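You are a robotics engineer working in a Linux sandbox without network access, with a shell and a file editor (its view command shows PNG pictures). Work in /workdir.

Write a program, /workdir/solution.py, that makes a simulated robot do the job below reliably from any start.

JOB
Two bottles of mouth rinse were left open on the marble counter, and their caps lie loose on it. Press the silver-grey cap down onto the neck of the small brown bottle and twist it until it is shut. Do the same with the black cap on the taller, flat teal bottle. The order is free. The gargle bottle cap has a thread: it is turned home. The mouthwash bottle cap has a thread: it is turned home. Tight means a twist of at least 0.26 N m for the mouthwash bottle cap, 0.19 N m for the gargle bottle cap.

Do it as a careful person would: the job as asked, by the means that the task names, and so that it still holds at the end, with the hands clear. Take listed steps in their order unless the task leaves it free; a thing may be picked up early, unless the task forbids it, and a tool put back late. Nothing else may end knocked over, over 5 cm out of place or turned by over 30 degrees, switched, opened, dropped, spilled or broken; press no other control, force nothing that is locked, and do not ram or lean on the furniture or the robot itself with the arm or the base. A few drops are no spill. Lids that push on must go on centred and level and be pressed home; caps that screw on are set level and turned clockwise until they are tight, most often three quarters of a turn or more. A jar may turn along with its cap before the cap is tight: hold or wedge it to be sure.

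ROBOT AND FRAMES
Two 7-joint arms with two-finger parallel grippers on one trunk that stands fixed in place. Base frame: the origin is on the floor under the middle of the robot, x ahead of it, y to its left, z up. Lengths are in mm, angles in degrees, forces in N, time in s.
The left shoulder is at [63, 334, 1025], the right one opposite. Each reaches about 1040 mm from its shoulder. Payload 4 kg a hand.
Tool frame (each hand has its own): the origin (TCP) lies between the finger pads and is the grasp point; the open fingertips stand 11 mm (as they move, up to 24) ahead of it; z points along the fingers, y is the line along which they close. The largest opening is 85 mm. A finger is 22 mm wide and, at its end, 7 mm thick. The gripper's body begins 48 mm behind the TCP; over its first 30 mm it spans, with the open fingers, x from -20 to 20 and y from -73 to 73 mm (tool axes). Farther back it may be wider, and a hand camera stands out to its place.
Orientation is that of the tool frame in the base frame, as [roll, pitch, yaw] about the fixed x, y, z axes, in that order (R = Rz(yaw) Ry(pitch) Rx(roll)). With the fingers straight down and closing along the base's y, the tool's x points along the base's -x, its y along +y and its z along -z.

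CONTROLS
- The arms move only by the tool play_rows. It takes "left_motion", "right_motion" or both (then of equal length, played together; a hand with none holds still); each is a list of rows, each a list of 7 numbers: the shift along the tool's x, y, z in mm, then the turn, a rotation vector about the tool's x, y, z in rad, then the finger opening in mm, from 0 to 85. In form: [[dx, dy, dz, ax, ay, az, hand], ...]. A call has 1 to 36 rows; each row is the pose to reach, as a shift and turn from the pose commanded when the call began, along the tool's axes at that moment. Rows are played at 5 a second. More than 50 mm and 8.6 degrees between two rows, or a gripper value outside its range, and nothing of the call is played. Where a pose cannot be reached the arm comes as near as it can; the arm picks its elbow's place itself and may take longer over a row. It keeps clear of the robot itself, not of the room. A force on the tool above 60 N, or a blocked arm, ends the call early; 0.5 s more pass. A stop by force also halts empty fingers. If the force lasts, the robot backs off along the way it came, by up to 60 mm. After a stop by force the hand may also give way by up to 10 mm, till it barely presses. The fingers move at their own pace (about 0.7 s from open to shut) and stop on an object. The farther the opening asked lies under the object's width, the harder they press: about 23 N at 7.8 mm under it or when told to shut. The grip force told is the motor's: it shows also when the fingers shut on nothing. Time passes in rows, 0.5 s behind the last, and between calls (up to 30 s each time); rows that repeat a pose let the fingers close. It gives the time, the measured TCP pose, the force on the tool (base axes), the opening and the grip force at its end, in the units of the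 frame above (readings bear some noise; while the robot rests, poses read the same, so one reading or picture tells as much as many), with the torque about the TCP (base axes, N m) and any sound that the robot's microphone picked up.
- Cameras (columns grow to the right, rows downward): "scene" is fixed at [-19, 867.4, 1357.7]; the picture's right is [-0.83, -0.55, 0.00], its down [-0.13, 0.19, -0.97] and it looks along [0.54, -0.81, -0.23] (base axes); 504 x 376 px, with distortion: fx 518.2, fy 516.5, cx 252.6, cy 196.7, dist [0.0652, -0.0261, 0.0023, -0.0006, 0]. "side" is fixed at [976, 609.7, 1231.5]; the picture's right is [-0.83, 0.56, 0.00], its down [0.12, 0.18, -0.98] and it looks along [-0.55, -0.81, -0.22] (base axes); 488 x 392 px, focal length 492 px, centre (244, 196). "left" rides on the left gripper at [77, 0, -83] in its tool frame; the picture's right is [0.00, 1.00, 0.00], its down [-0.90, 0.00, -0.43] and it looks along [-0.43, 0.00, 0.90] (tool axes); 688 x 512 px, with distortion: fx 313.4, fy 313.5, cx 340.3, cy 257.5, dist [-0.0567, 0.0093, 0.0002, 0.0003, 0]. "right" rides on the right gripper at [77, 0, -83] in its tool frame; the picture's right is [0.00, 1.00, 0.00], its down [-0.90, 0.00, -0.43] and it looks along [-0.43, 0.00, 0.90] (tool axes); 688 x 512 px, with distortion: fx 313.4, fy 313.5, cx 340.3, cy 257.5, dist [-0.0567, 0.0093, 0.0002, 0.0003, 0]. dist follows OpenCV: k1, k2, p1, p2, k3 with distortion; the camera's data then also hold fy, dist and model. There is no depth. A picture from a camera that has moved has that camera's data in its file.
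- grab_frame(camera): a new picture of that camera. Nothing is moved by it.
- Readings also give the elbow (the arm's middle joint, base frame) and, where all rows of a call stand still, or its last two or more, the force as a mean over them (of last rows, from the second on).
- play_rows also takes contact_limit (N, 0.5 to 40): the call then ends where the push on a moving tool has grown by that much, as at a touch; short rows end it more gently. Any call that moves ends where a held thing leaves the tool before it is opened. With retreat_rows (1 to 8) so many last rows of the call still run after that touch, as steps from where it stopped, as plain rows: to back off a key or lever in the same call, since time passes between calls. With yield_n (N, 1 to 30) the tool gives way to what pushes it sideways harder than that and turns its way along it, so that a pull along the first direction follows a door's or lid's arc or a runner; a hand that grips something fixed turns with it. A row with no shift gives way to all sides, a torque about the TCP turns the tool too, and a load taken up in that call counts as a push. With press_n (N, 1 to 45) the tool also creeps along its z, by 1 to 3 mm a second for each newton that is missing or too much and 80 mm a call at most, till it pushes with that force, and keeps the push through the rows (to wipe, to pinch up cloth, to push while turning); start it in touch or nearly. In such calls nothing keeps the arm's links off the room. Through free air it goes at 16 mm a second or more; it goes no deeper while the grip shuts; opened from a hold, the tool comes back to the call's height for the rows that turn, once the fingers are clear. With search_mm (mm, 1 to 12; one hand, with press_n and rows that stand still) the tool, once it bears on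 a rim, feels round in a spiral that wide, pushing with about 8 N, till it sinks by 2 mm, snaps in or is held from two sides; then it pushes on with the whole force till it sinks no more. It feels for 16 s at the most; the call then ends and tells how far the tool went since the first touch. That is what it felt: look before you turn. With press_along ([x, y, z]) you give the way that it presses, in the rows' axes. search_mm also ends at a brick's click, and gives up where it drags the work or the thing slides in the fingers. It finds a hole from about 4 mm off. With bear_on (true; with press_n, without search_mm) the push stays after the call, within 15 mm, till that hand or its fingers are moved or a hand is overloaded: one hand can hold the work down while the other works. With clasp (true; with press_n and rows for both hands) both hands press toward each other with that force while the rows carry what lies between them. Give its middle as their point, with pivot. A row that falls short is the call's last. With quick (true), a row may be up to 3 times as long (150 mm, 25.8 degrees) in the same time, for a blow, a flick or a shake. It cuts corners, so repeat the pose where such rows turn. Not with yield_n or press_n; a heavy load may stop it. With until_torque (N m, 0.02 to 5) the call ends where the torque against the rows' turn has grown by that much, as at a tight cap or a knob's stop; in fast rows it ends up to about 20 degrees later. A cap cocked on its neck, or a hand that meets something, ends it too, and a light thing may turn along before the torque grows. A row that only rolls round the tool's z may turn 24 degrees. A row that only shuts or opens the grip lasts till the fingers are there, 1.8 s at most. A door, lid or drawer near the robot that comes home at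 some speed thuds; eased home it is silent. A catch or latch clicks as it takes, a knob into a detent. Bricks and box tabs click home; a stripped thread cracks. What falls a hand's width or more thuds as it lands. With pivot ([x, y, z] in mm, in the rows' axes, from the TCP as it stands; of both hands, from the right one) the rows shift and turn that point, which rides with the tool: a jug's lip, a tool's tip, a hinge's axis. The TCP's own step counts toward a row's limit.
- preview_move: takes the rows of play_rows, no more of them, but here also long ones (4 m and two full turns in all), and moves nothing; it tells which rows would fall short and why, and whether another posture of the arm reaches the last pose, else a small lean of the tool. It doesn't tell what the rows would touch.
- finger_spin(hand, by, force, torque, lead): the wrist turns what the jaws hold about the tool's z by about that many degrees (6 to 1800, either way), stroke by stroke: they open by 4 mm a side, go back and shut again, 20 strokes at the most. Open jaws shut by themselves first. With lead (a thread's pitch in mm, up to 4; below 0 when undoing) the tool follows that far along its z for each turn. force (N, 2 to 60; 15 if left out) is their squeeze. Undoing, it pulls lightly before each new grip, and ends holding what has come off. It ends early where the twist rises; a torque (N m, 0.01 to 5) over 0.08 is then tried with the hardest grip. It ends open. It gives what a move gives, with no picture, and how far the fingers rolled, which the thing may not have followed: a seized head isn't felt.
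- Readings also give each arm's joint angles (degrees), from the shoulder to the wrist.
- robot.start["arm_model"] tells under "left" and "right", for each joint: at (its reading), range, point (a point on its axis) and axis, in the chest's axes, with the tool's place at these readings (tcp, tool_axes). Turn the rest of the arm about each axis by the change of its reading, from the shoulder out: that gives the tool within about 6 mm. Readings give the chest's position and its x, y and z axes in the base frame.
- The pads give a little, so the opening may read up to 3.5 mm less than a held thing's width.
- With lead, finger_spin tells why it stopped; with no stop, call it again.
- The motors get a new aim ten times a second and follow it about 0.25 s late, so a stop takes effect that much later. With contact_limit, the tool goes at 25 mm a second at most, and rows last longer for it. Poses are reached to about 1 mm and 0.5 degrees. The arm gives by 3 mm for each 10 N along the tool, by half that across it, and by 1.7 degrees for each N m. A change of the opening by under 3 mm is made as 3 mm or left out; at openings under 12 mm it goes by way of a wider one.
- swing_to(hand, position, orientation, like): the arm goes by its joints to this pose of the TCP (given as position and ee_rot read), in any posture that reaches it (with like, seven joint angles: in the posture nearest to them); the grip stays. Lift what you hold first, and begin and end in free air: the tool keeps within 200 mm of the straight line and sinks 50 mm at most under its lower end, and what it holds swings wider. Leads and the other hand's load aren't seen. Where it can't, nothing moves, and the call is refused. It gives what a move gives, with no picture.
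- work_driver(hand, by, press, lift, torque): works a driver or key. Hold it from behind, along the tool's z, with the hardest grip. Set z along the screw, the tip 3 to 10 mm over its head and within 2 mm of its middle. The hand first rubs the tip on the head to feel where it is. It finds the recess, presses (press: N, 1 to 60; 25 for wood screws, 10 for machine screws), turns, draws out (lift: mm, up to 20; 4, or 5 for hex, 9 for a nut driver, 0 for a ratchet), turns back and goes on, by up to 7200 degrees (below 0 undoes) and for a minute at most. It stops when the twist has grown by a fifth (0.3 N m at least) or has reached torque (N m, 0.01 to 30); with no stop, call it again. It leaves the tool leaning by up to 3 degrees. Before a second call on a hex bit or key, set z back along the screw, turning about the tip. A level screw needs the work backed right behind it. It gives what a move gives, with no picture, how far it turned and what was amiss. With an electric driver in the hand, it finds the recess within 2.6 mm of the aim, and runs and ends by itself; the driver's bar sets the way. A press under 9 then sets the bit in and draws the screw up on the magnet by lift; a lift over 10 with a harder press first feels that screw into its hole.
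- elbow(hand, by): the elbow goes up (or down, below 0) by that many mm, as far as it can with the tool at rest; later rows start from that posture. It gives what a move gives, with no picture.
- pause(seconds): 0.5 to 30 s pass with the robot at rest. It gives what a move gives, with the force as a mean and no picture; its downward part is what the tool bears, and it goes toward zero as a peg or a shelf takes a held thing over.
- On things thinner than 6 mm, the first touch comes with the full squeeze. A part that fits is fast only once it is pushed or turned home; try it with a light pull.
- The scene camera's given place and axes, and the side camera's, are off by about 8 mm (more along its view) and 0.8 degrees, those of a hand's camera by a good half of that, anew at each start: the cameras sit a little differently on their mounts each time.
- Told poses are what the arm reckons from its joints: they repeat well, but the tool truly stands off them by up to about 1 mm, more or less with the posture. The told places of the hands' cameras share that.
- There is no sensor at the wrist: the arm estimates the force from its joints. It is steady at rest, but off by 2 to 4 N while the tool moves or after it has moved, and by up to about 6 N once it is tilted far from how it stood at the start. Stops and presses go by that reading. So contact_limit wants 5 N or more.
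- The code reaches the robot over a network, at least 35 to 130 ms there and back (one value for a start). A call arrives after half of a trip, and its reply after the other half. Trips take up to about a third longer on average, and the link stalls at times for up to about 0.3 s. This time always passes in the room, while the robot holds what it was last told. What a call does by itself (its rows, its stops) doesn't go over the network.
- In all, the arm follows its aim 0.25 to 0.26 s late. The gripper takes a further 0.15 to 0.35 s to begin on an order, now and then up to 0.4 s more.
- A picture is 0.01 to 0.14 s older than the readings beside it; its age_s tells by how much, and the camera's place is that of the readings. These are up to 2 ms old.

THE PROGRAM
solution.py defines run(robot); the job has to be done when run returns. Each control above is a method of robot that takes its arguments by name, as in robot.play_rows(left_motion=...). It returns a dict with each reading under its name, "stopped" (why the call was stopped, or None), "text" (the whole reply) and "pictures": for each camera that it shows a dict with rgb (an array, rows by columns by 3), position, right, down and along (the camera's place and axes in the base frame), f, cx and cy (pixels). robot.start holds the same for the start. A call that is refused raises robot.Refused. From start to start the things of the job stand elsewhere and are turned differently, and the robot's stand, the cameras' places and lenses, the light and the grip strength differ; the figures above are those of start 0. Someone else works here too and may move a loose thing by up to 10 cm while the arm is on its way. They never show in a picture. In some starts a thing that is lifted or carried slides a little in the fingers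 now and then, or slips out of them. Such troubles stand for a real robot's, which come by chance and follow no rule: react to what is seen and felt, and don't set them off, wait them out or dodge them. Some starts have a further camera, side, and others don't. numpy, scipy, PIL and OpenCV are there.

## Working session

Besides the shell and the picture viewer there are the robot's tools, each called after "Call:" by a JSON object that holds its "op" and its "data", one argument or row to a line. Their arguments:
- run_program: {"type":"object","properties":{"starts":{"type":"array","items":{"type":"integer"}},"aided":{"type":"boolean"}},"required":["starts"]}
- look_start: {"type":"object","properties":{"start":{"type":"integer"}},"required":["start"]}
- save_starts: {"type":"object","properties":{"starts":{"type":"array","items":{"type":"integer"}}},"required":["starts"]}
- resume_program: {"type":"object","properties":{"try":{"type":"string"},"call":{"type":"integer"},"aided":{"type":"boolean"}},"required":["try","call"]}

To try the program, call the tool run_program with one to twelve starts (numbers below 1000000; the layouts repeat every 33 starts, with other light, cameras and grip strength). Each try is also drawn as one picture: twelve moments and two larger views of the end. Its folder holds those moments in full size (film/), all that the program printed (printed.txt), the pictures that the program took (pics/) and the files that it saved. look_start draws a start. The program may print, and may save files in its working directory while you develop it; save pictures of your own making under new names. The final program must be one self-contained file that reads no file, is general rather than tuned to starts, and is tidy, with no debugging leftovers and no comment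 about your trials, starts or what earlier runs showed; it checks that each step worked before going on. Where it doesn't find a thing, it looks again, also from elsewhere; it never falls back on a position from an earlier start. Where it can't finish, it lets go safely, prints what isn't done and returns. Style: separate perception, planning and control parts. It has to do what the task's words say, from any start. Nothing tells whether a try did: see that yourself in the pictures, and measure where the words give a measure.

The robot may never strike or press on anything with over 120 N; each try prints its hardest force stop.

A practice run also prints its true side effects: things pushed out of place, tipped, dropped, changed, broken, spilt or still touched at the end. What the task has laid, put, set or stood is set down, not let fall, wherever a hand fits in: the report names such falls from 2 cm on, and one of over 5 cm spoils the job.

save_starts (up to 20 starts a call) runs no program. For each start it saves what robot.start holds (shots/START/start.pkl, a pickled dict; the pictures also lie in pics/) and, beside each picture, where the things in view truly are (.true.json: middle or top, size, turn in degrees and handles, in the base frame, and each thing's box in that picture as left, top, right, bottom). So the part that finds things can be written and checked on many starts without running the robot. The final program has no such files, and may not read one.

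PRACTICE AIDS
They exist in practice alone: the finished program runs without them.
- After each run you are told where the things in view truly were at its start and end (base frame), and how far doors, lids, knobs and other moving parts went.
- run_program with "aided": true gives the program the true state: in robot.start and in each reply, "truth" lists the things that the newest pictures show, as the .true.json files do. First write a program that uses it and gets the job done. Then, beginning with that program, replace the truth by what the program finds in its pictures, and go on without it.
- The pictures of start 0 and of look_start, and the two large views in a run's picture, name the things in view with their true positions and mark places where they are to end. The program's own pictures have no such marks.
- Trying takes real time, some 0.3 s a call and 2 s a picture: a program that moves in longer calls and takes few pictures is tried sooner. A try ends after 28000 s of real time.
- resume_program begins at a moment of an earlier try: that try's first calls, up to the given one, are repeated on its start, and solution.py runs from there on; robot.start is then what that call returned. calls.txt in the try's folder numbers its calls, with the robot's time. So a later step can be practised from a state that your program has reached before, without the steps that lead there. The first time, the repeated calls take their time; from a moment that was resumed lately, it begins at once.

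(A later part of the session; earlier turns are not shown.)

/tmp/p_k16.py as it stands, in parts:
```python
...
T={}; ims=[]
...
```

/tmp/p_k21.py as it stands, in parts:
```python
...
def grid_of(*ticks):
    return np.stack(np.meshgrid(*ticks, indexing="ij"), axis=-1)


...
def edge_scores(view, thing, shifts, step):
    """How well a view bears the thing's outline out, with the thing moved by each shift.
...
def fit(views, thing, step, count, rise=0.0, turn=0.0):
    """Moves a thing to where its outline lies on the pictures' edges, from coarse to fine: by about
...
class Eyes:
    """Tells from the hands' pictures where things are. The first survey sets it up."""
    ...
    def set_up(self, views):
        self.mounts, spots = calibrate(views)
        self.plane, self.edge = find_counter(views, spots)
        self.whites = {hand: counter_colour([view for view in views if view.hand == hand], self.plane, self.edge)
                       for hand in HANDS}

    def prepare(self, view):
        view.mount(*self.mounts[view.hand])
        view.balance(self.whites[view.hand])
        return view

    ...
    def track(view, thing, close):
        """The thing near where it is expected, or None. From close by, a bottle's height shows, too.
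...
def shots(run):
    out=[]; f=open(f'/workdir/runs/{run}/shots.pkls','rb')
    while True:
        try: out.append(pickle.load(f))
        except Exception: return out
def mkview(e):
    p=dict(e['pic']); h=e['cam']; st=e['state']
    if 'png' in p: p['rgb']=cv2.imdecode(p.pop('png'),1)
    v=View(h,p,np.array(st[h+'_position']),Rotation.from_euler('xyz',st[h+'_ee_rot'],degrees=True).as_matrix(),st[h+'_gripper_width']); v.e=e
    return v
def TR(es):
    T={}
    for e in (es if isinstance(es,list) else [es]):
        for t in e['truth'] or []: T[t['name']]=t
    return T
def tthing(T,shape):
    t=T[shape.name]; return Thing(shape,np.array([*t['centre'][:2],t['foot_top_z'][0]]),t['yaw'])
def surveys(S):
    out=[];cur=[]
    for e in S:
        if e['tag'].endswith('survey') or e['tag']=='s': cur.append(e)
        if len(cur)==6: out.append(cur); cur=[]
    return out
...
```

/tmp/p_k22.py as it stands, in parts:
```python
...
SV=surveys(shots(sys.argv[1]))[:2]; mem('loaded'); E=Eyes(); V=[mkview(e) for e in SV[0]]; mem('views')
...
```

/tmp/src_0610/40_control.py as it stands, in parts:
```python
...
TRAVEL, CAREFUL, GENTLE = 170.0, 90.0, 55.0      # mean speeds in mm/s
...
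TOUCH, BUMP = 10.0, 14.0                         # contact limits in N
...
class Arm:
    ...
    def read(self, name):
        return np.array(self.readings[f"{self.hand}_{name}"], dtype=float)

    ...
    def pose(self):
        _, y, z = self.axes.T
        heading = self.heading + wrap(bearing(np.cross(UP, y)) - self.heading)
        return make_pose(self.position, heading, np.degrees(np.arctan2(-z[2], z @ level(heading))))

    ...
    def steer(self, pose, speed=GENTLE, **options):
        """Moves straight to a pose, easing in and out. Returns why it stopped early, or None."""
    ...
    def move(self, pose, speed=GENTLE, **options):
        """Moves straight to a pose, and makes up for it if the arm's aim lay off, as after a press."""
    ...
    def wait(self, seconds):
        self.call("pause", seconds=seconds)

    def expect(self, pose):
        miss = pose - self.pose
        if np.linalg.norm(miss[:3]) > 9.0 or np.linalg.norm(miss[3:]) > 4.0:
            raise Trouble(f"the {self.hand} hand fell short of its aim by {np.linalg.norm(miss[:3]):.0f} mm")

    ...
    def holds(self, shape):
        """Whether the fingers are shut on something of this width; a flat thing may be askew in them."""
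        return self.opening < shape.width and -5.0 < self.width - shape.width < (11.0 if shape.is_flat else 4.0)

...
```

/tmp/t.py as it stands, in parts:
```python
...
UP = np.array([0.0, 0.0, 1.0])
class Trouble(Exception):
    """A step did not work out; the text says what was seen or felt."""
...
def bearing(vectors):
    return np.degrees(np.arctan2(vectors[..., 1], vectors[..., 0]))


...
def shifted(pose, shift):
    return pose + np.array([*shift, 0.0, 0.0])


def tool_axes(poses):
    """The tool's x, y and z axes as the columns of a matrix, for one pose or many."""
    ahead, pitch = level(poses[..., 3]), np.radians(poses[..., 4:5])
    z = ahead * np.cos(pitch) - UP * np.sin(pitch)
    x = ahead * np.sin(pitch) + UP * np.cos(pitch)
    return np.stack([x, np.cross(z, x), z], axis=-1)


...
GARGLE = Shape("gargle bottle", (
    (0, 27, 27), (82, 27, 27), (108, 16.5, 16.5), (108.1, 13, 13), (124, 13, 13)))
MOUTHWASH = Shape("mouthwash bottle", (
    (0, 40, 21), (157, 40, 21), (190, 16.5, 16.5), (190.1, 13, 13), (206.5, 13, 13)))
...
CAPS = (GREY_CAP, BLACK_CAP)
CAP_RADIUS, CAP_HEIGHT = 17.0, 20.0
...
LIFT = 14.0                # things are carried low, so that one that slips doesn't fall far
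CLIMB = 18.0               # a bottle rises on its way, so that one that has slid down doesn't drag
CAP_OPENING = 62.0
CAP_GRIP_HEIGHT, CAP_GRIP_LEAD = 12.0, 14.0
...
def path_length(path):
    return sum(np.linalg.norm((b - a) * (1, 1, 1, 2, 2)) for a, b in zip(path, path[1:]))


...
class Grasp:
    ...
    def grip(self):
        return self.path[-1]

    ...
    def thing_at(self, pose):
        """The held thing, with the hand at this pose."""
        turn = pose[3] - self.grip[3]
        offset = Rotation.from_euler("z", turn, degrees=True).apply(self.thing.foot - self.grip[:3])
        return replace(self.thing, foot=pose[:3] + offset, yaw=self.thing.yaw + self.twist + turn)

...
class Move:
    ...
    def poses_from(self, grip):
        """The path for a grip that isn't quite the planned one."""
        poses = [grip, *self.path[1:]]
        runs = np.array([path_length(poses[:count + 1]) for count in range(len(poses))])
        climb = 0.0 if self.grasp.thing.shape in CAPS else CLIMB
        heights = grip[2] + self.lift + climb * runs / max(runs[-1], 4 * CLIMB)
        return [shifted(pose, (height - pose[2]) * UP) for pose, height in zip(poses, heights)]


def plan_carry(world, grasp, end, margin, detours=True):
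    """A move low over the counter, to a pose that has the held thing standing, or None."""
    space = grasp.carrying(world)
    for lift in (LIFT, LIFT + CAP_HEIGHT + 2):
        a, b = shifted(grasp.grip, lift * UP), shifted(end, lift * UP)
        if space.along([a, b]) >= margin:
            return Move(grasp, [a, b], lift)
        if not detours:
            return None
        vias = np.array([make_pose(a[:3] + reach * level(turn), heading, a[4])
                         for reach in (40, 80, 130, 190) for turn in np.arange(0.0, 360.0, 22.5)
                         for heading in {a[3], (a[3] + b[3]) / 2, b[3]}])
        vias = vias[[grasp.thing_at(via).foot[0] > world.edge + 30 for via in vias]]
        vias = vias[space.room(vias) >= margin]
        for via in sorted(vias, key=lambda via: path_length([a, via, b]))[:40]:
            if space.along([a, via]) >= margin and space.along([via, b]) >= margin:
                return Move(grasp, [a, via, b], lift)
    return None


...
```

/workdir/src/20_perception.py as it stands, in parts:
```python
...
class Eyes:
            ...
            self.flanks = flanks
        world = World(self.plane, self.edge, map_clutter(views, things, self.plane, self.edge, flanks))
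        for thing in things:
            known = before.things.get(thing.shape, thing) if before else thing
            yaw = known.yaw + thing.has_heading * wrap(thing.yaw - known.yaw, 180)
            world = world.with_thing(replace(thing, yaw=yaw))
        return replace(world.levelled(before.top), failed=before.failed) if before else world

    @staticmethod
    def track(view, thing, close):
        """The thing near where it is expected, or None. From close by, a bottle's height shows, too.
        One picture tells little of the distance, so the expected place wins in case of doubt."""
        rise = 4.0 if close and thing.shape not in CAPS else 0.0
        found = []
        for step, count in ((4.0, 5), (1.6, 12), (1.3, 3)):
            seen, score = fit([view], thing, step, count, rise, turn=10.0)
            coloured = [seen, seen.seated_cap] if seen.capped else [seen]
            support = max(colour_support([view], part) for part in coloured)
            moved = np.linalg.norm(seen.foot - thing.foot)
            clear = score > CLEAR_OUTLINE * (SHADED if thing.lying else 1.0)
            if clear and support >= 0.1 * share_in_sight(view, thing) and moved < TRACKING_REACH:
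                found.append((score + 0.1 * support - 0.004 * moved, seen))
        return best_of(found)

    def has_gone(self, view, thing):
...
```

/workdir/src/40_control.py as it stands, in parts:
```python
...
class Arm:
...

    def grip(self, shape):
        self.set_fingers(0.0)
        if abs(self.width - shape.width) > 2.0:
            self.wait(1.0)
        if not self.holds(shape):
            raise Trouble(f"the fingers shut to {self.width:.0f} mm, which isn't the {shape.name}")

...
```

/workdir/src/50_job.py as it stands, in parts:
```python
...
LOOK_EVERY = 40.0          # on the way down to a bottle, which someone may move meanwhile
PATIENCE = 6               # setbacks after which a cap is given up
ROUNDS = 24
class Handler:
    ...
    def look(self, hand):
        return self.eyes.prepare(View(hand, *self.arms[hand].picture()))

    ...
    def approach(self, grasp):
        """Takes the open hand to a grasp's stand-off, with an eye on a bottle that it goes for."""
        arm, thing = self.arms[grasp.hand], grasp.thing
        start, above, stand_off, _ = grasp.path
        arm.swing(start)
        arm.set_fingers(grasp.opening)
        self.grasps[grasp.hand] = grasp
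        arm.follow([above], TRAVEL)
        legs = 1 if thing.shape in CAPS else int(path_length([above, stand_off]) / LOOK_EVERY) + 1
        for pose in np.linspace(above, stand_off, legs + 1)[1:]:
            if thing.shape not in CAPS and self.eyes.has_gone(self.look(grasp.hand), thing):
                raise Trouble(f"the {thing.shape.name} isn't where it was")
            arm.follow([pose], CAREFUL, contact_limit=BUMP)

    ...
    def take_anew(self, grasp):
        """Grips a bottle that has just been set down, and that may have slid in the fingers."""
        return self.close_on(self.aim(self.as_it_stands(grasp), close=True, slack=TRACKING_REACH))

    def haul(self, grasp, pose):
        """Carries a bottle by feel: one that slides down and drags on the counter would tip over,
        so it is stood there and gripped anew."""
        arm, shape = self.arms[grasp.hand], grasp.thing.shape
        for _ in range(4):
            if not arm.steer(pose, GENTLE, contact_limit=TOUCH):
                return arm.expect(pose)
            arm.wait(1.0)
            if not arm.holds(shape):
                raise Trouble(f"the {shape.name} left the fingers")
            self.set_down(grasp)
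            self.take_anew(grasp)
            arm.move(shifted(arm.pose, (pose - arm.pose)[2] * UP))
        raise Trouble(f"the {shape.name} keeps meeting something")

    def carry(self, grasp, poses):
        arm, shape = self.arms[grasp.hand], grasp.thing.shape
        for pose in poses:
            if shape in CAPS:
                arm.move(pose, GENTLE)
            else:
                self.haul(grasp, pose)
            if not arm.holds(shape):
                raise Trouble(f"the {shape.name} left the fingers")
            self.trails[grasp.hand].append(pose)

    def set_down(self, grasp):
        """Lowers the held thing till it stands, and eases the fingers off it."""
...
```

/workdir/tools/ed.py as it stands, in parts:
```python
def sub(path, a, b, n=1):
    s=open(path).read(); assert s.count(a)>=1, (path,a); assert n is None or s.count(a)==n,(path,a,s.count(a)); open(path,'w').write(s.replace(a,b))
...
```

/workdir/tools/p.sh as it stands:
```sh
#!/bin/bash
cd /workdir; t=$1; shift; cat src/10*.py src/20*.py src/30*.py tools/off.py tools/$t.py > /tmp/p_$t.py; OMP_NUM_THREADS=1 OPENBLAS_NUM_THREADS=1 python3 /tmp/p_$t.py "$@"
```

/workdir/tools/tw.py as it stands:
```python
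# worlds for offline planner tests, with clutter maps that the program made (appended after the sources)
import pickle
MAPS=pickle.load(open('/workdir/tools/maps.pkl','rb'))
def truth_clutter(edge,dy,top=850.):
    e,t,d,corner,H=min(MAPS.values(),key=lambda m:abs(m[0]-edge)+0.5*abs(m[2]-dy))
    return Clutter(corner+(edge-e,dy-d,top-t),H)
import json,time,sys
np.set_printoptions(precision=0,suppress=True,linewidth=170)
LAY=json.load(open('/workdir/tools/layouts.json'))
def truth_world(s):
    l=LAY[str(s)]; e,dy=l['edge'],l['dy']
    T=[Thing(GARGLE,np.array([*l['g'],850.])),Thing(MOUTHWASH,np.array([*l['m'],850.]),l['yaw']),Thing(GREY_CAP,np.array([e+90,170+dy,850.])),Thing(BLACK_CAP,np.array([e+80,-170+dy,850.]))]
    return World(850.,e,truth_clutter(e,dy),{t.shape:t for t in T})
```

View /tmp/a.png

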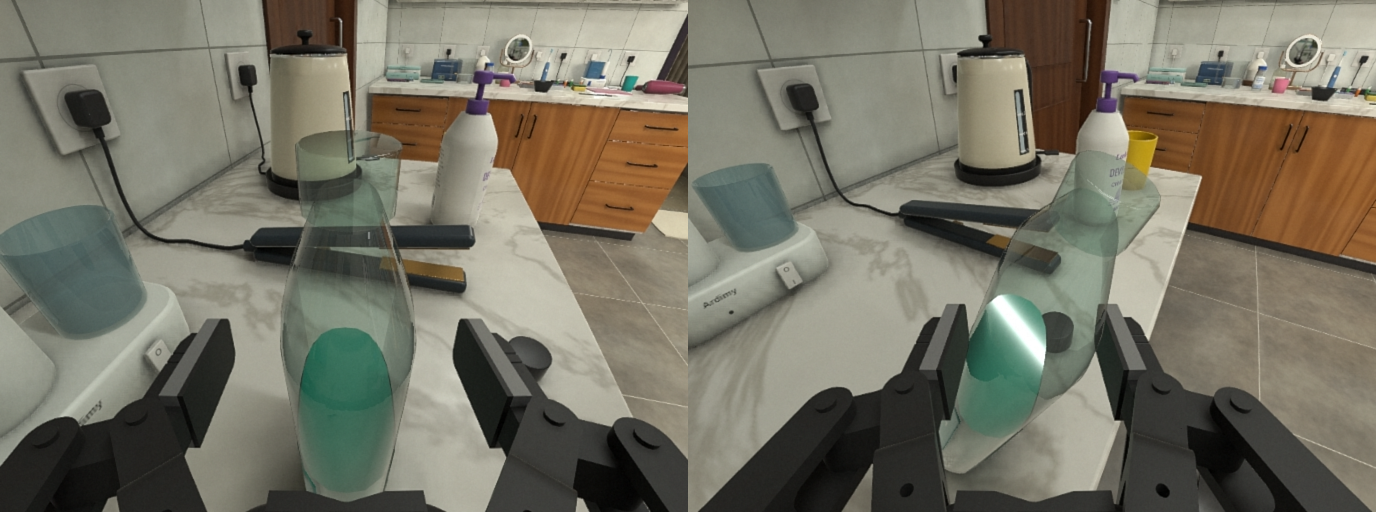

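```bash
cd /workdir && ls runs | grep -E '^03[12]' | tr '\n' ' '; grep -n "CARRY" -B3 runs/031_start76/log.txt | sed -n 1,24p | cut -c1-200
cat > tools/k33.py <<'E'
def pose_of(v):
    _,y,z=v.tool_axes.T; h=bearing(np.cross(UP,y)); return v.tool_position,h
for run in sys.argv[1].split(','):
    S=shots(run); SV=surveys(S); E=Eyes(); E.set_up([mkview(e) for e in SV[0]])
    for i,e in enumerate(S):
        if e['tag']!='' or i==0 or not S[i-1]['tag'].endswith('aim'): continue
        v=E.prepare(mkview(e)); w=v.opening
        if not 36<w<56: continue
        shape=GARGLE if w>48 else MOUTHWASH
        v0=E.prepare(mkview(S[i-1])); T0=TR(S[i-1]); T=TR(e)
        if shape.name not in T0 or shape.name not in T: continue
        p0,h0=pose_of(v0); p1,h1=pose_of(v)
        t0=tthing(T0,shape); t0=replace(t0,yaw=h0+0.0)
        seen=E.track(v0,t0,True) or t0
        off=Rotation.from_euler('z',h1-h0,degrees=True).apply(seen.foot-p0)
        exp=replace(seen,foot=p1+off,yaw=h1)
        lift=exp.foot[2]-850; t=T[shape.name]; t1=time.time()
        a,sa=fit([v],exp,1.3,3,3.0,turn=0)
        b,sb=fit([v],replace(exp,foot=exp.foot-lift*UP),1.3,3,3.0,turn=0)
        c,sc=fit([v],replace(exp,foot=exp.foot-14*UP),1.3,3,3.0,turn=0)
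        t2=time.time()
        drops=np.arange(-2.0,lift+3,1.0); sh=(grid_of([-2.,0,2],[-2.,0,2],-drops)).reshape(-1,3)
        s=edge_scores(v,exp,sh,1.0)
        print(run,e['n'],shape.name[0],f"lift {lift:.0f} slid {exp.foot[2]-t['foot_top_z'][0]:.0f} tilt {t.get('tilt')} w {w} hang {sa:.2f} {a.foot-exp.foot} stand {sb:.2f} 14: {sc:.2f} | best drop {-sh[s.argmax(),2]:.0f} {s.max():.2f} t {t2-t1:.1f} {time.time()-t2:.2f}",flush=True)
E
tools/p.sh k33 031_start66,031_start76,032_start36,032_start47,032_start49,032_start66,032_start83
```

```text
031_start66 031_start76 031_start83 032_start36 032_start47 032_start49 032_start66 032_start76 032_start83 49-54 103s carry r  p [757.8  97.5 932.2] F [-2.7  3.4  1.4] Mz -0.48 -0.02 oy -70.0 w 52.2 j [ 59  63  23  79 -68 -41  25] 
50-55 106s carry r  p [637.5  80.2 932.3] F [-1.1  2.7 -0.1] Mz -0.37 -0.04 oy -70.0 w 52.2 j [ 70  57  22  98 -69 -52  18] 
51-57  PIC right g[646,80,904]y166t0 m[716,-35,945]y-62t0 gC[660,170,860]y180t0 mC[650,-170,860]y180t0
52:>>> CARRY g 0 len 123 foot z 850.0 tilt 0 off [ 0.5 -0.2] dz -0.1 w 52.2
--
59-64 117s carry r  p [637.1  79.6 932.7] F [-2.8  2.  -0.2] Mz -0.34 -0.03 oy -70.0 w 52.2 j [ 70  57  22  98 -69 -52  18] 
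60-65 120s carry r  p [758.8  97.6 931.6] F [-2.1  2.2  0.1] Mz -0.35 -0.04 oy -70.0 w 52.2 j [ 59  63  23  78 -69 -41  27] 
61-67  PIC right g[767,98,929]y167t1 m[716,-35,945]y-62t0 gC[660,170,860]y180t0 mC[650,-170,860]y180t0
62:>>> CARRY g 1 len 123 foot z 874.0 tilt 1 off [0.9 0.3] dz -0.7 w 52.2
--
69-74 131s carry r  p [757.9  98.  932.7] F [-2.2  3.3  1.6] Mz -0.43 -0.03 oy -70.0 w 52.2 j [ 59  63  23  79 -67 -41  26] 
70-75 134s carry r  p [638.3  80.  932.7] F [-1.4  4.1  5.1] Mz -0.58 -0.08 oy -70.0 w 52.2 j [ 70  57  21  97 -70 -52  18] 
71-77  PIC right g[646,80,904]y164t1 m[716,-35,945]y-62t0 gC[660,170,860]y180t0 mC[650,-170,860]y180t0
72:>>> CARRY g 2 len 123 foot z 850.0 tilt 1 off [ 0.7 -0.5] dz 0.3 w 52.2
--
80-85 145s carry r  p [637.6  80.2 932.8] F [-3.   2.8 -1.5] Mz -0.62 -0.05 oy -70.0 w 52.2 j [ 69  57  21  98 -70 -52  18] 
81-86 148s carry r  p [758.6  97.4 931.6] F [-3.7  2.7 -0.6] Mz -0.34 -0.07 oy -70.0 w 52.2 j [ 59  63  23  78 -68 -42  26] 
82-88  PIC right g[767,98,929]y166t0 m[716,-35,945]y-62t0 gC[660,170,860]y180t0 mC[650,-170,860]y180t0
83:>>> CARRY g 3 len 123 foot z 875.0 tilt 0 off [ 1.7 -0.4] dz -0.7 w 52.2
--
90-95 159s carry r  p [758.7  97.4 933. ] F [-3.4  2.9 -0.9] Mz -0.52 -0.07 oy -70.0 w 52.2 j [ 58  63  22  78 -68 -41  26] 
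91-96 162s carry r  p [636.6  80.6 931.7] F [-2.3  3.6 -1.6] Mz -0.49 -0.06 oy -70.0 w 52.2 j [ 69  57  21  98 -69 -52  18] 
92-98  PIC right g[646,80,929]y164t0 m[716,-35,945]y-62t0 gC[660,170,860]y180t0 mC[650,-170,860]y180t0
93:>>> CARRY g 4 len 123 foot z 875.0 tilt 0 off [ 1.7 -1.4] dz -1.0 w 52.2
031_start66 95 m lift 22 slid -2 tilt 0 w 42.1 hang 0.54 [ 1.3  -0.49 -0.32] stand 0.40 14: 0.42 | best drop 1 0.52 t 0.6 0.04
031_start66 106 m lift 25 slid -1 tilt 0 w 42.1 hang 0.60 [ 0.81  2.28 -0.32] stand 0.36 14: 0.41 | best drop 1 0.56 t 0.5 0.04
031_start66 116 m lift 24 slid -1 tilt 0 w 42.1 hang 0.59 [ 0.81  0.65 -0.49] stand 0.36 14: 0.44 | best drop 0 0.53 t 0.5 0.04
031_start66 126 m lift 24 slid 23 tilt 1 w 42.1 hang 0.39 [-2.44 -1.3  -1.95] stand 0.59 14: 0.47 | best drop 27 0.59 t 0.5 0.04
031_start66 137 m lift 24 slid -2 tilt 0 w 42.1 hang 0.56 [-0.65 -0.81 -0.49] stand 0.36 14: 0.42 | best drop 1 0.54 t 0.5 0.04
031_start66 148 m lift 25 slid 25 tilt 1 w 42.1 hang 0.41 [-3.74 -1.62 -2.44] stand 0.54 14: 0.42 | best drop 28 0.55 t 0.4 0.03
031_start66 159 m lift 25 slid -1 tilt 0 w 42.1 hang 0.57 [ 0.97  1.95 -0.16] stand 0.35 14: 0.42 | best drop 1 0.56 t 0.4 0.03
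031_start66 170 m lift 26 slid -1 tilt 0 w 42.1 hang 0.59 [-0.65  0.98  0.16] stand 0.36 14: 0.41 | best drop 1 0.59 t 0.5 0.03
031_start66 180 m lift 27 slid 26 tilt 0 w 42.1 hang 0.35 [-0.16 -1.79 -2.93] stand 0.56 14: 0.42 | best drop 28 0.54 t 0.4 0.03
031_start66 191 m lift 26 slid 25 tilt 1 w 42.1 hang 0.40 [-3.57  0.97 -1.46] stand 0.57 14: 0.43 | best drop 26 0.59 t 0.5 0.03
031_start76 57 g lift 28 slid 28 tilt 0 w 52.2 hang 0.34 [ 2.27 -2.76 -0.81] stand 0.63 14: 0.36 | best drop 24 0.51 t 0.2 0.02
031_start76 67 g lift 24 slid 0 tilt 1 w 52.2 hang 0.57 [-0.49  0.33  0.33] stand 0.27 14: 0.29 | best drop 0 0.56 t 0.1 0.01
031_start76 77 g lift 26 slid 26 tilt 1 w 52.2 hang 0.36 [-1.14 -0.33 -1.14] stand 0.63 14: 0.35 | best drop 26 0.60 t 0.2 0.02
031_start76 88 g lift 25 slid -0 tilt 0 w 52.2 hang 0.55 [3.25 0.65 0.  ] stand 0.26 14: 0.29 | best drop 0 0.49 t 0.2 0.02
031_start76 98 g lift 25 slid -0 tilt 0 w 52.2 hang 0.55 [ 0.81 -1.3  -0.33] stand 0.25 14: 0.35 | best drop 0 0.49 t 0.2 0.01
031_start76 109 g lift 25 slid -1 tilt 0 w 52.5 hang 0.56 [0.49 0.49 0.32] stand 0.25 14: 0.33 | best drop 0 0.52 t 0.2 0.01
031_start76 119 g lift 28 slid 1 tilt 0 w 52.5 hang 0.56 [ 0.16 -0.65 -0.16] stand 0.24 14: 0.34 | best drop 1 0.49 t 0.1 0.01
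031_start76 129 g lift 29 slid 29 tilt 0 w 52.9 hang 0.31 [ 2.44 -0.65  1.14] stand 0.51 14: 0.38 | best drop 31 0.38 t 0.2 0.02
031_start76 140 g lift 27 slid 0 tilt 1 w 52.9 hang 0.52 [ 8.45 -0.16  0.65] stand 0.23 14: 0.30 | best drop -2 0.43 t 0.2 0.01
031_start76 151 g lift 28 slid -1 tilt 1 w 52.9 hang 0.57 [ 1.79 -1.3   0.81] stand 0.24 14: 0.32 | best drop -1 0.50 t 0.2 0.02
031_start76 215 m lift 25 slid 0 tilt 0 w 42.2 hang 0.54 [-0.16  0.33  0.16] stand 0.33 14: 0.40 | best drop 0 0.56 t 0.3 0.02
031_start76 226 m lift 25 slid 0 tilt 0 w 41.4 hang 0.58 [ 0.49  1.14 -0.32] stand 0.32 14: 0.41 | best drop 0 0.57 t 0.4 0.02
031_start76 238 m lift 26 slid 1 tilt 0 w 41.4 hang 0.60 [ 1.62 -0.33 -0.98] stand 0.34 14: 0.43 | best drop 1 0.59 t 0.4 0.03
031_start76 249 m lift 24 slid 2 tilt 0 w 41.4 hang 0.55 [-0.98  1.14 -2.93] stand 0.36 14: 0.44 | best drop 4 0.53 t 0.4 0.03
031_start76 261 m lift 25 slid 19 tilt 0 w 41.4 hang 0.35 [-1.63 -1.62 -1.79] stand 0.52 14: 0.51 | best drop 20 0.57 t 0.4 0.03
031_start76 272 m lift 25 slid -1 tilt 0 w 41.4 hang 0.58 [ 0.33 -1.3   0.97] stand 0.35 14: 0.35 | best drop -1 0.51 t 0.4 0.02
031_start76 284 m lift 27 slid 27 tilt 1 w 42.2 hang 0.33 [ 4.23 -7.31 -1.95] stand 0.57 14: 0.45 | best drop 27 0.55 t 0.4 0.03
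031_start76 295 m lift 26 slid 25 tilt 1 w 41.4 hang 0.32 [-2.76 -4.88 -0.65] stand 0.56 14: 0.44 | best drop 27 0.56 t 0.4 0.03
031_start76 307 m lift 31 slid 32 tilt 7 w 43.7 hang 0.34 [-1.14  2.27  2.28] stand 0.42 14: 0.35 | best drop 17 0.35 t 0.4 0.03
031_start76 318 m lift 31 slid 31 tilt 4 w 42.9 hang 0.29 [-7.64 -0.32 -0.65] stand 0.41 14: 0.32 | best drop 27 0.30 t 0.4 0.04
032_start36 246 m lift 25 slid 1 tilt 0 w 42.2 hang 0.54 [ 1.46 -0.98 -0.98] stand 0.34 14: 0.38 | best drop 1 0.52 t 0.4 0.02
032_start36 257 m lift 24 slid 0 tilt 1 w 42.2 hang 0.58 [ 0.32 -0.81 -0.49] stand 0.31 14: 0.34 | best drop 0 0.57 t 0.4 0.02
032_start36 277 m lift 25 slid -1 tilt 0 w 41.4 hang 0.64 [-3.25 -3.25  0.16] stand 0.32 14: 0.40 | best drop 0 0.42 t 0.4 0.02
032_start36 287 m lift 24 slid -0 tilt 0 w 41.4 hang 0.61 [-0.16 -0.16  0.  ] stand 0.34 14: 0.34 | best drop 0 0.64 t 0.4 0.02
032_start36 297 m lift 26 slid -0 tilt 0 w 41.4 hang 0.65 [-0.32 -0.16  0.  ] stand 0.34 14: 0.41 | best drop 0 0.63 t 0.4 0.02
032_start36 318 m lift 26 slid -1 tilt 0 w 41.4 hang 0.60 [0.32 2.6  0.65] stand 0.31 14: 0.34 | best drop 0 0.59 t 0.4 0.02
032_start36 329 m lift 27 slid 5 tilt 1 w 41.4 hang 0.44 [-4.39  4.71 -2.93] stand 0.32 14: 0.46 | best drop 6 0.57 t 0.3 0.03
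032_start36 339 m lift 25 slid -1 tilt 1 w 42.2 hang 0.60 [-0.98 -0.32  0.16] stand 0.33 14: 0.34 | best drop 0 0.57 t 0.4 0.03
032_start47 316 m lift 24 slid 22 tilt 3 w 42.8 hang 0.37 [ 3.41 -1.95 -2.76] stand 0.40 14: 0.40 | best drop 18 0.42 t 0.5 0.04
032_start47 337 m lift 27 slid 27 tilt 0 w 42.0 hang 0.34 [ 4.55 -0.16 -0.98] stand 0.59 14: 0.43 | best drop 27 0.62 t 0.6 0.04
032_start47 348 m lift 23 slid -2 tilt 0 w 42.0 hang 0.57 [-2.27  0.    1.46] stand 0.36 14: 0.40 | best drop -1 0.59 t 0.6 0.04
032_start47 358 m lift 26 slid -0 tilt 0 w 42.0 hang 0.58 [ 0.81 -0.81 -0.  ] stand 0.36 14: 0.41 | best drop -1 0.52 t 0.6 0.03
032_start47 368 m lift 27 slid 27 tilt 0 w 42.0 hang 0.36 [ 0.33 -5.69  2.92] stand 0.54 14: 0.41 | best drop 29 0.53 t 0.5 0.03
032_start47 379 m lift 26 slid 22 tilt 0 w 42.0 hang 0.36 [-1.3   0.81 -2.93] stand 0.58 14: 0.47 | best drop 21 0.56 t 0.4 0.03
032_start47 389 m lift 26 slid 0 tilt 0 w 42.0 hang 0.59 [0.16 0.33 0.33] stand 0.37 14: 0.40 | best drop 0 0.60 t 0.5 0.03
032_start47 399 m lift 27 slid -0 tilt 1 w 42.0 hang 0.56 [ 0.   -0.33 -0.33] stand 0.35 14: 0.40 | best drop 1 0.57 t 0.5 0.03
032_start49 220 m lift 26 slid 26 tilt 1 w 42.4 hang 0.37 [ 1.95  3.41 -1.95] stand 0.50 14: 0.39 | best drop 28 0.50 t 0.5 0.03
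032_start49 231 m lift 25 slid 21 tilt 1 w 42.0 hang 0.39 [-4.39  4.23  0.32] stand 0.59 14: 0.54 | best drop 25 0.62 t 0.6 0.04
032_start49 242 m lift 25 slid -1 tilt 1 w 42.0 hang 0.61 [ 4.55  1.3  -0.65] stand 0.40 14: 0.43 | best drop -2 0.50 t 0.6 0.03
032_start49 252 m lift 27 slid 27 tilt 0 w 42.0 hang 0.38 [-1.95 -2.76  0.81] stand 0.61 14: 0.47 | best drop 29 0.62 t 0.5 0.03
032_start49 263 m lift 27 slid 5 tilt 1 w 42.0 hang 0.49 [ 1.3   1.3  -2.93] stand 0.39 14: 0.49 | best drop 4 0.50 t 0.4 0.03
032_start49 275 m lift 27 slid -2 tilt 0 w 42.0 hang 0.59 [0.32 0.32 0.49] stand 0.40 14: 0.40 | best drop 0 0.60 t 0.5 0.02
032_start49 285 m lift 30 slid 30 tilt 1 w 42.4 hang 0.38 [ 4.22  3.41 -2.6 ] stand 0.49 14: 0.39 | best drop 30 0.49 t 0.3 0.03
032_start49 296 m lift 29 slid 31 tilt 13 w 40.5 hang 0.30 [-2.76 -6.17 -2.44] stand 0.29 14: 0.32 | best drop 23 0.32 t 0.4 0.03
032_start66 288 m lift 19 slid -3 tilt 1 w 42.1 hang 0.51 [-1.46 -0.16  1.62] stand 0.40 14: 0.40 | best drop -2 0.52 t 0.5 0.03
032_start66 300 m lift 23 slid 23 tilt 0 w 42.1 hang 0.38 [2.92 1.3  0.49] stand 0.61 14: 0.47 | best drop 25 0.58 t 0.5 0.03
032_start66 311 m lift 22 slid -1 tilt 1 w 42.1 hang 0.58 [-0.97  0.16  0.16] stand 0.38 14: 0.43 | best drop -1 0.57 t 0.5 0.03
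032_start66 322 m lift 23 slid 23 tilt 0 w 42.1 hang 0.40 [-3.74 -1.62  0.49] stand 0.53 14: 0.45 | best drop 25 0.54 t 0.5 0.03
032_start66 333 m lift 21 slid -1 tilt 0 w 42.1 hang 0.61 [ 0.81 -0.65 -1.3 ] stand 0.39 14: 0.46 | best drop 3 0.56 t 0.5 0.03
032_start66 345 m lift 21 slid -1 tilt 0 w 42.1 hang 0.61 [ 0.97 -0.49 -0.97] stand 0.39 14: 0.44 | best drop 3 0.57 t 0.4 0.03
032_start66 365 m lift 20 slid -3 tilt 0 w 42.1 hang 0.58 [ 1.3  -0.16  1.3 ] stand 0.38 14: 0.41 | best drop 0 0.59 t 0.4 0.03
032_start66 385 m lift 20 slid -2 tilt 0 w 42.1 hang 0.60 [ 4.23 -3.09 -0.49] stand 0.39 14: 0.45 | best drop -2 0.45 t 0.5 0.03
032_start83 296 m lift 23 slid 6 tilt 1 w 41.4 hang 0.47 [ 1.3   4.06 -2.93] stand 0.32 14: 0.48 | best drop 6 0.59 t 0.3 0.01
032_start83 307 m lift 24 slid -0 tilt 1 w 42.2 hang 0.59 [0.97 0.32 0.65] stand 0.30 14: 0.32 | best drop -1 0.53 t 0.3 0.02
032_start83 317 m lift 24 slid 16 tilt 0 w 41.4 hang 0.37 [1.62 2.76 0.16] stand 0.51 14: 0.62 | best drop 19 0.60 t 0.4 0.03
032_start83 327 m lift 24 slid -0 tilt 0 w 41.4 hang 0.56 [-0.49 -1.3  -0.16] stand 0.29 14: 0.30 | best drop 1 0.53 t 0.4 0.02
032_start83 338 m lift 24 slid 8 tilt 0 w 41.4 hang 0.46 [-3.9   6.18 -2.93] stand 0.40 14: 0.53 | best drop 9 0.63 t 0.3 0.02
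032_start83 350 m lift 26 slid 16 tilt 0 w 41.4 hang 0.34 [-3.74  4.39  0.  ] stand 0.44 14: 0.56 | best drop 18 0.52 t 0.3 0.02
032_start83 360 m lift 28 slid 28 tilt 1 w 42.2 hang 0.39 [2.44 1.95 2.28] stand 0.54 14: 0.41 | best drop 29 0.54 t 0.3 0.02
032_start83 381 m lift 25 slid -2 tilt 1 w 41.4 hang 0.56 [1.14 4.06 1.62] stand 0.30 14: 0.33 | best drop -1 0.38 t 0.4 0.02
```

```bash
cd /workdir && cp -r src /tmp/src_0730 && cat tools/t.sh tools/t1.py tools/t2.py | head -120; cat tools/ed.py
```

```text
#!/bin/bash
# t.sh TEST argA argB : two halves in parallel
cd /workdir; cat src/10_models.py src/30_planning.py tools/tw.py tools/t1.py > /tmp/t.py; [ $1 != t1 ] && cat src/10_models.py src/30_planning.py tools/tw.py <(sed '/^if __name__/,$d' tools/t1.py) tools/$1.py > /tmp/t.py
export OMP_NUM_THREADS=1 OPENBLAS_NUM_THREADS=1; (python3 /tmp/t.py "$2" > /tmp/a.txt 2>&1 & python3 /tmp/t.py "$3" > /tmp/b.txt 2>&1; wait); cat /tmp/a.txt /tmp/b.txt
def desc(m,w): return f"{m.grasp.thing.shape.name[:4]}{'C' if m.grasp.thing.shape in CAPS else ''} {m.grasp.hand[0]} h={m.grasp.grip[3]:.0f} p={m.grasp.grip[4]:.0f} tw={m.grasp.twist:.0f} c={m.grasp.cost:.0f} ->{m.end[:2]-(w.edge,0)},{m.end[3]:.0f} n={len(m.path)} up={m.path[0][2]-m.grasp.grip[2]:.0f}"
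def simulate(w,tag):
    for job in JOBS:
        t=time.time(); out=[]; home=w.things[job.bottle]; moved=False
        try:
            for k in range(4):
                m,fin=plan_job(w,job); out.append(desc(m,w))
                if fin: break
                moved|=m.grasp.thing.shape==job.bottle
                w=w.with_thing(m.grasp.thing_at(m.end))
            else: out.append('LOOP')
            w=w.without(job.cap)
            if moved:
                m=plan_return(w,home); out.append('RET '+desc(m,w)); w=w.with_thing(m.grasp.thing_at(m.end))
        except Trouble as e: out.append('FAIL '+str(e))
        print(tag,w.edge,f"{time.time()-t:.0f}s",' | '.join(out),flush=True)
if __name__=='__main__' and len(sys.argv)>1:
    for s in eval(sys.argv[1]): simulate(truth_world(s),s)
def displaced(s,seed):
    rng=np.random.default_rng(seed); w=truth_world(s)
    sh=[GARGLE,GARGLE,GARGLE,MOUTHWASH,MOUTHWASH,GREY_CAP,BLACK_CAP][seed%7]
    while True:
        t=w.things[sh]; t=replace(t,foot=t.foot+rng.uniform(45,100)*level(rng.uniform(0,360)),yaw=t.yaw+sh.is_flat*rng.uniform(-20,20))
        p=t.points()
        if p[:,0].min()>w.edge+5 and w.clutter.distance(p).min()>0 and all(o.distance(p).min()>5 for o in w.without(sh).things.values()):
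            return w.with_thing(t), f"{seed} L{s} {sh.name[:4]}{'C'*(sh in CAPS)}{t.foot[:2]-(w.edge,0)}"
def whole(w,tag):
    t=time.time(); out=[]; homes={}; shut=set(); fails={j:0 for j in JOBS}
    for r in range(16):
        away=lambda j: j.bottle in homes and (np.linalg.norm(w.things[j.bottle].foot-homes[j.bottle].foot)>35 or abs(wrap(w.things[j.bottle].yaw-homes[j.bottle].yaw))>26)
        left=[j for j in JOBS if (j not in shut or away(j)) and fails[j]<2]
        if not left: break
        job=min(left,key=lambda j:fails[j])
        try:
            if job in shut: m,fin=plan_return(w,homes[job.bottle]),False; out.append('R')
            else: m,fin=plan_job(w,job)
            sh=m.grasp.thing.shape
            if sh not in CAPS: homes.setdefault(sh,m.grasp.thing)
            out.append(f"{sh.name[0]}{'C'*(sh in CAPS)}{m.grasp.hand[0]}{'!'*fin}")
            if fin: shut.add(job); w=w.without(job.cap).with_thing(replace(m.grasp.thing_at(m.grasp.grip),capped=True))
            else: w=w.with_thing(m.grasp.thing_at(m.end))
        except Trouble as e: fails[job]+=1; out.append('F'+job.bottle.name[0])
    print(tag,w.edge,f"{time.time()-t:.0f}s",' '.join(out),'' if len(shut)==2 else 'FAIL','AWAY' if any(away(j) for j in JOBS) else '',flush=True)
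if len(sys.argv)>1:
  for seed in eval(sys.argv[1]): whole(*displaced(seed%20,seed))
def sub(path, a, b, n=1):
    s=open(path).read(); assert s.count(a)>=1, (path,a); assert n is None or s.count(a)==n,(path,a,s.count(a)); open(path,'w').write(s.replace(a,b))
M,P,L,C,J=[f'/workdir/src/{x}.py' for x in ('10_models','20_perception','30_planning','40_control','50_job')]
```

```bash
cd /workdir && echo BEFORE && (time tools/t.sh t2 'range(0,35)' 'range(35,70)') > /tmp/t2_before.txt 2>&1; cut -c1-150 /tmp/t2_before.txt | grep -E "FAIL|AWAY| F|real"
python3 - <<'E'
exec(open('/workdir/tools/ed.py').read())
sub(L,"CLIMB = 18.0               # a bottle rises on its way, so that one that has slid down doesn't drag\n","")
sub(L,'''        poses = [grip, *self.path[1:]]
        runs = np.array([path_length(poses[:count + 1]) for count in range(len(poses))])
        climb = 0.0 if self.grasp.thing.shape in CAPS else CLIMB
        heights = grip[2] + self.lift + climb * runs / max(runs[-1], 4 * CLIMB)
        return [shifted(pose, (height - pose[2]) * UP) for pose, height in zip(poses, heights)]
''','''        return [shifted(pose, (grip[2] + self.lift - pose[2]) * UP) for pose in (grip, *self.path[1:])]
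''')
sub(L,"    for lift in (LIFT, LIFT + CAP_HEIGHT + 2):\n","    for lift in (LIFT,):\n")
E
echo AFTER; (time tools/t.sh t2 'range(0,35)' 'range(35,70)') > /tmp/t2_after.txt 2>&1; cut -c1-150 /tmp/t2_after.txt | grep -E "FAIL|AWAY| F|real"
```

```text
BEFORE
Still running in the background as job /tmp/bash_jobs.1000/03a905328987 (pid 12117).
```

```bash
cd /workdir; cat /tmp/bash_jobs.1000/03a905328987/stdout; wc -l /tmp/a.txt /tmp/b.txt; cut -c1-120 /tmp/t2_before.txt | head -80
```

```text
BEFORE
  35 /tmp/a.txt
  34 /tmp/b.txt
  69 total
```

```bash
cd /workdir && python3 - <<'E'
exec(open('/workdir/tools/ed.py').read())
sub(P,'''    @staticmethod
    def held_cap(''','''    @staticmethod
    def slide(view, bottle):
        """How much lower a carried bottle hangs than it is expected to."""
        ticks = np.linspace(-2.0, 2.0, 3)
        shifts = grid_of(ticks, ticks, np.arange(-20.0, 3.0)).reshape(-1, 3)
        return -shifts[edge_scores(view, bottle, shifts, 1.0).argmax(), 2]

    @staticmethod
    def held_cap(''')
sub(J,'''        """Carries a bottle by feel: one that slides down and drags on the counter would tip over,
        so it is stood there and gripped anew."""
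        arm, shape = self.arms[grasp.hand], grasp.thing.shape
        for _ in range(4):
            if not arm.steer(pose, GENTLE, contact_limit=TOUCH):
                return arm.expect(pose)
            arm.wait(1.0)
            if not arm.holds(shape):
                raise Trouble(f"the {shape.name} left the fingers")
            self.set_down(grasp)
            self.take_anew(grasp)
            arm.move(shifted(arm.pose, (pose - arm.pose)[2] * UP))
        raise Trouble(f"the {shape.name} keeps meeting something")

    def carry(self, grasp, poses):
        arm, shape = self.arms[grasp.hand], grasp.thing.shape
        for pose in poses:
            if shape in CAPS:
                arm.move(pose, GENTLE)
            else:
                self.haul(grasp, pose)
            if not arm.holds(shape):
                raise Trouble(f"the {shape.name} left the fingers")
            self.trails[grasp.hand].append(pose)
''','''        """Carries a bottle in short legs, with an eye on it: one that has slid down would drag on
        the counter and tip over, so it is stood there and gripped anew."""
        arm, meetings = self.arms[grasp.hand], 0
        while (left := path_length([arm.pose, pose])) > 4.0:
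            leg = arm.pose + (pose - arm.pose) / np.ceil(left / LEG)
            leg[2] = pose[2]
            stopped = arm.steer(leg, GENTLE, contact_limit=TOUCH)
            view = self.look(grasp.hand)
            arm.expect_hold(grasp.thing.shape)
            if stopped or self.eyes.slide(view, grasp.thing_at(arm.pose)) > 6.0:
                self.set_down(grasp)
                self.take_anew(grasp)
                arm.move(shifted(arm.pose, (pose - arm.pose)[2] * UP))
''')
E
cat /tmp/bash_jobs.1000/03a905328987/stdout
```

```text
BEFORE
```

```bash
cd /workdir && cp /tmp/src_0730/50_job.py src/50_job.py && python3 - <<'E'
exec(open('/workdir/tools/ed.py').read())
sub(J,'''        """Carries a bottle by feel: one that slides down and drags on the counter would tip over,
        so it is stood there and gripped anew."""
        arm, shape = self.arms[grasp.hand], grasp.thing.shape
        for _ in range(4):
            if not arm.steer(pose, GENTLE, contact_limit=TOUCH):
                return arm.expect(pose)
            arm.wait(1.0)
            if not arm.holds(shape):
                raise Trouble(f"the {shape.name} left the fingers")
            self.set_down(grasp)
            self.take_anew(grasp)
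            arm.move(shifted(arm.pose, (pose - arm.pose)[2] * UP))
        raise Trouble(f"the {shape.name} keeps meeting something")

    def carry(self, grasp, poses):
        arm, shape = self.arms[grasp.hand], grasp.thing.shape
        for pose in poses:
            if shape in CAPS:
                arm.move(pose, GENTLE)
            else:
                self.haul(grasp, pose)
            if not arm.holds(shape):
                raise Trouble(f"the {shape.name} left the fingers")
            self.trails[grasp.hand].append(pose)
''','''        """Carries a bottle a short way, by feel and with an eye on it. One that has slid down would
        drag on the counter and tip over, so it is stood there and gripped anew."""
        arm, shape = self.arms[grasp.hand], grasp.thing.shape
        for _ in range(3):
            stopped = arm.steer(pose, GENTLE, contact_limit=TOUCH)
            if not stopped:
                arm.expect(pose)
            view = self.look(grasp.hand)
            arm.expect_hold(shape)
            if stopped or self.eyes.slide(view, grasp.thing_at(arm.pose)) > 6.0:
                self.set_down(grasp)
                self.take_anew(grasp)
                arm.move(shifted(arm.pose, (pose - arm.pose)[2] * UP))
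            if not stopped:
                return
        raise Trouble(f"the {shape.name} keeps meeting something")

    def carry(self, grasp, poses):
        arm, shape = self.arms[grasp.hand], grasp.thing.shape
        for pose in poses:
            if shape in CAPS:
                arm.move(pose, GENTLE)
                arm.expect_hold(shape)
            else:
                for leg in legs(arm.pose, pose, LONGEST_HAUL):
                    self.haul(grasp, leg)
            self.trails[grasp.hand].append(pose)
''')
sub(J,'''        legs = 1 if thing.shape in CAPS else int(path_length([above, stand_off]) / LOOK_EVERY) + 1
        for pose in np.linspace(above, stand_off, legs + 1)[1:]:
''','''        for pose in [stand_off] if thing.shape in CAPS else legs(above, stand_off, LOOK_EVERY):
''')
sub(J,'''PATIENCE = 6 ''','''LONGEST_HAUL = 30.0        # a bottle whose foot lags by this much still falls back onto it
PATIENCE = 6 ''')
sub(C,'''    def grip(self, shape):''','''    def expect_hold(self, shape):
        if not self.holds(shape):
            raise Trouble(f"the {shape.name} left the fingers")

    def grip(self, shape):''')
E
cat /tmp/bash_jobs.1000/03a905328987/stdout;  wc -l /tmp/a.txt /tmp/b.txt; ps aux | grep t.py | head
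```

```text
BEFORE
  35 /tmp/a.txt
  34 /tmp/b.txt
  69 total
agent    12386  0.0  0.0   4320  2612 ?        S    07:52   0:00 grep t.py
```

```bash
cd /workdir && cat /tmp/a.txt /tmp/b.txt | cut -c1-110
```

```text
0 L0 garg[151. 147.] 620 11s gr! ml mCr ml! R ml  
1 L1 garg[241.  58.] 570.0 2s gr! ml!  
2 L2 garg[162.  93.] 520.0 2s gr! ml!  
3 L3 mout[207.  -3.] 570.0 4s gCl gr! ml ml! R ml  
4 L4 mout[ 95. -56.] 570.0 1s gr! ml!  
5 L5 gargC[147. 190.] 620 903s gl gCl gr! R gr mCr ml!  
6 L6 moutC[  39. -158.] 570.0 10s gr! ml mCr ml! R ml  
7 L7 garg[260.  16.] 570.0 1s gr! ml!  
8 L8 garg[238.  61.] 570.0 2s gr! ml!  
9 L9 garg[191. 161.] 570.0 3s gr! ml!  
10 L10 mout[ 93. -39.] 570.0 1s gr! ml!  
11 L11 mout[141. -43.] 520.0 1s gr! ml!  
12 L12 gargC[146. 151.] 570.0 1s gr! ml!  
13 L13 moutC[ 133. -142.] 620 1s gr! mCr ml!  
14 L14 garg[137. 141.] 620 8s gr! mr mCr ml! R mr  
15 L15 garg[187. -15.] 570.0 2s gr! ml ml! R ml  
16 L16 garg[110.  44.] 570.0 2s gr! ml ml! R ml  
17 L17 mout[198. -62.] 620.0 7s gCl gl! mCr ml!  
18 L18 mout[ 178. -104.] 570.0 1s gr! ml!  
19 L19 gargC[ 72. 215.] 620 2s gr! mCr ml!  
20 L0 moutC[ 130. -174.] 620 4s gr! mr mCr ml! R mr  
21 L1 garg[102.  26.] 570.0 2s gr! mr ml! R mr  
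22 L2 garg[222. 184.] 520.0 8s gl gr! R gl ml!  
23 L3 garg[165.  41.] 570.0 3s gr! ml ml! R ml  
24 L4 mout[140. -14.] 570.0 5s gCl gl gr! R gl ml!  
25 L5 mout[250. -85.] 620 12s gr! mCr ml!  
26 L6 gargC[ 97. 192.] 570.0 3s gr! ml ml! R ml  
27 L7 moutC[  47. -143.] 570.0 10s gr! mCr ml!  
28 L8 garg[244.   5.] 570.0 3s gr! ml ml! R ml  
29 L9 garg[164.  69.] 570.0 1s gr! ml!  
30 L10 garg[145. 123.] 570.0 1s gr! ml!  
31 L11 mout[279.  -4.] 520.0 3s gr! ml ml! R ml  
32 L12 mout[ 124. -132.] 570.0 2s gr! ml!  
33 L13 gargC[ 27. 141.] 620 10s gCl gr! mCr ml!  
34 L14 moutC[ 111. -203.] 620 6s gr! mr mCr ml! R mr  
35 L15 garg[234. 116.] 570.0 2s gl gr! R gl ml!  
36 L16 garg[135.  45.] 570.0 1s gr! ml ml! R ml  
37 L17 garg[146.  -7.] 620.0 6s gCl gr! mCr ml!  
38 L18 mout[265. -71.] 570.0 2s gr! ml ml! R ml  
39 L19 mout[124. -67.] 620 7s gr! ml mCr ml! R ml  
40 L0 gargC[60. 90.] 620 18s gCl gl! mr mCr ml! R mr  
41 L1 moutC[  91. -267.] 570.0 6s gr! mCr mr!  
42 L2 garg[271. 168.] 520.0 4s gl gr! R gl ml!  
43 L3 garg[139.  59.] 570.0 2s gr! ml ml! R ml  
44 L4 garg[190. 125.] 570.0 1s gr! ml!  
45 L5 mout[121. -99.] 620 3s gr! mCr ml!  
46 L6 mout[270. -71.] 570.0 3s gr! mr ml! R mr  
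47 L7 gargC[92. 34.] 570.0 3s gCl gr! ml!  
48 L8 moutC[  25. -208.] 570.0 4s gr! ml ml! R ml  
49 L9 garg[158.  35.] 570.0 2s gr! ml!  
50 L10 garg[241.  22.] 570.0 3s gl gr! R gl ml!  
51 L11 garg[146. 181.] 520.0 45s gr! ml!  
52 L12 mout[ 129. -122.] 570.0 1s gr! ml!  
53 L13 mout[ 173. -103.] 620 3s gr! mCr ml!  
54 L14 gargC[ 33. 163.] 620 7s gr! mr mCr ml! R mr  
55 L15 moutC[  22. -217.] 570.0 2s gr! ml!  
56 L16 garg[263.  21.] 570.0 2s gr! ml!  
57 L17 garg[140. 103.] 620.0 20s gr gCr gr! R gl mCr ml!  
58 L18 garg[241.  24.] 570.0 4s gl gr! R gl ml ml! R ml  
59 L19 mout[ 230. -118.] 620 5s gr! mCr ml!  
60 L0 mout[223. -45.] 620 9s gr! mr mCr ml! R mr  
61 L1 gargC[ 99. 105.] 570.0 2s gr! ml!  
62 L2 moutC[  79. -249.] 520.0 2s gr! ml!  
63 L3 garg[239. 175.] 570.0 4s gl gr! R gl ml!  
64 L4 garg[97. 59.] 570.0 2s gr! ml ml! R ml  
65 L5 garg[99. 98.] 620 5s gr! mCr ml!  
66 L6 mout[ 152. -205.] 570.0 1s gr! ml!  
67 L7 mout[230. -40.] 570.0 1s gr! ml!  
68 L8 gargC[131. 112.] 570.0 3s gr! ml ml! R ml  
```

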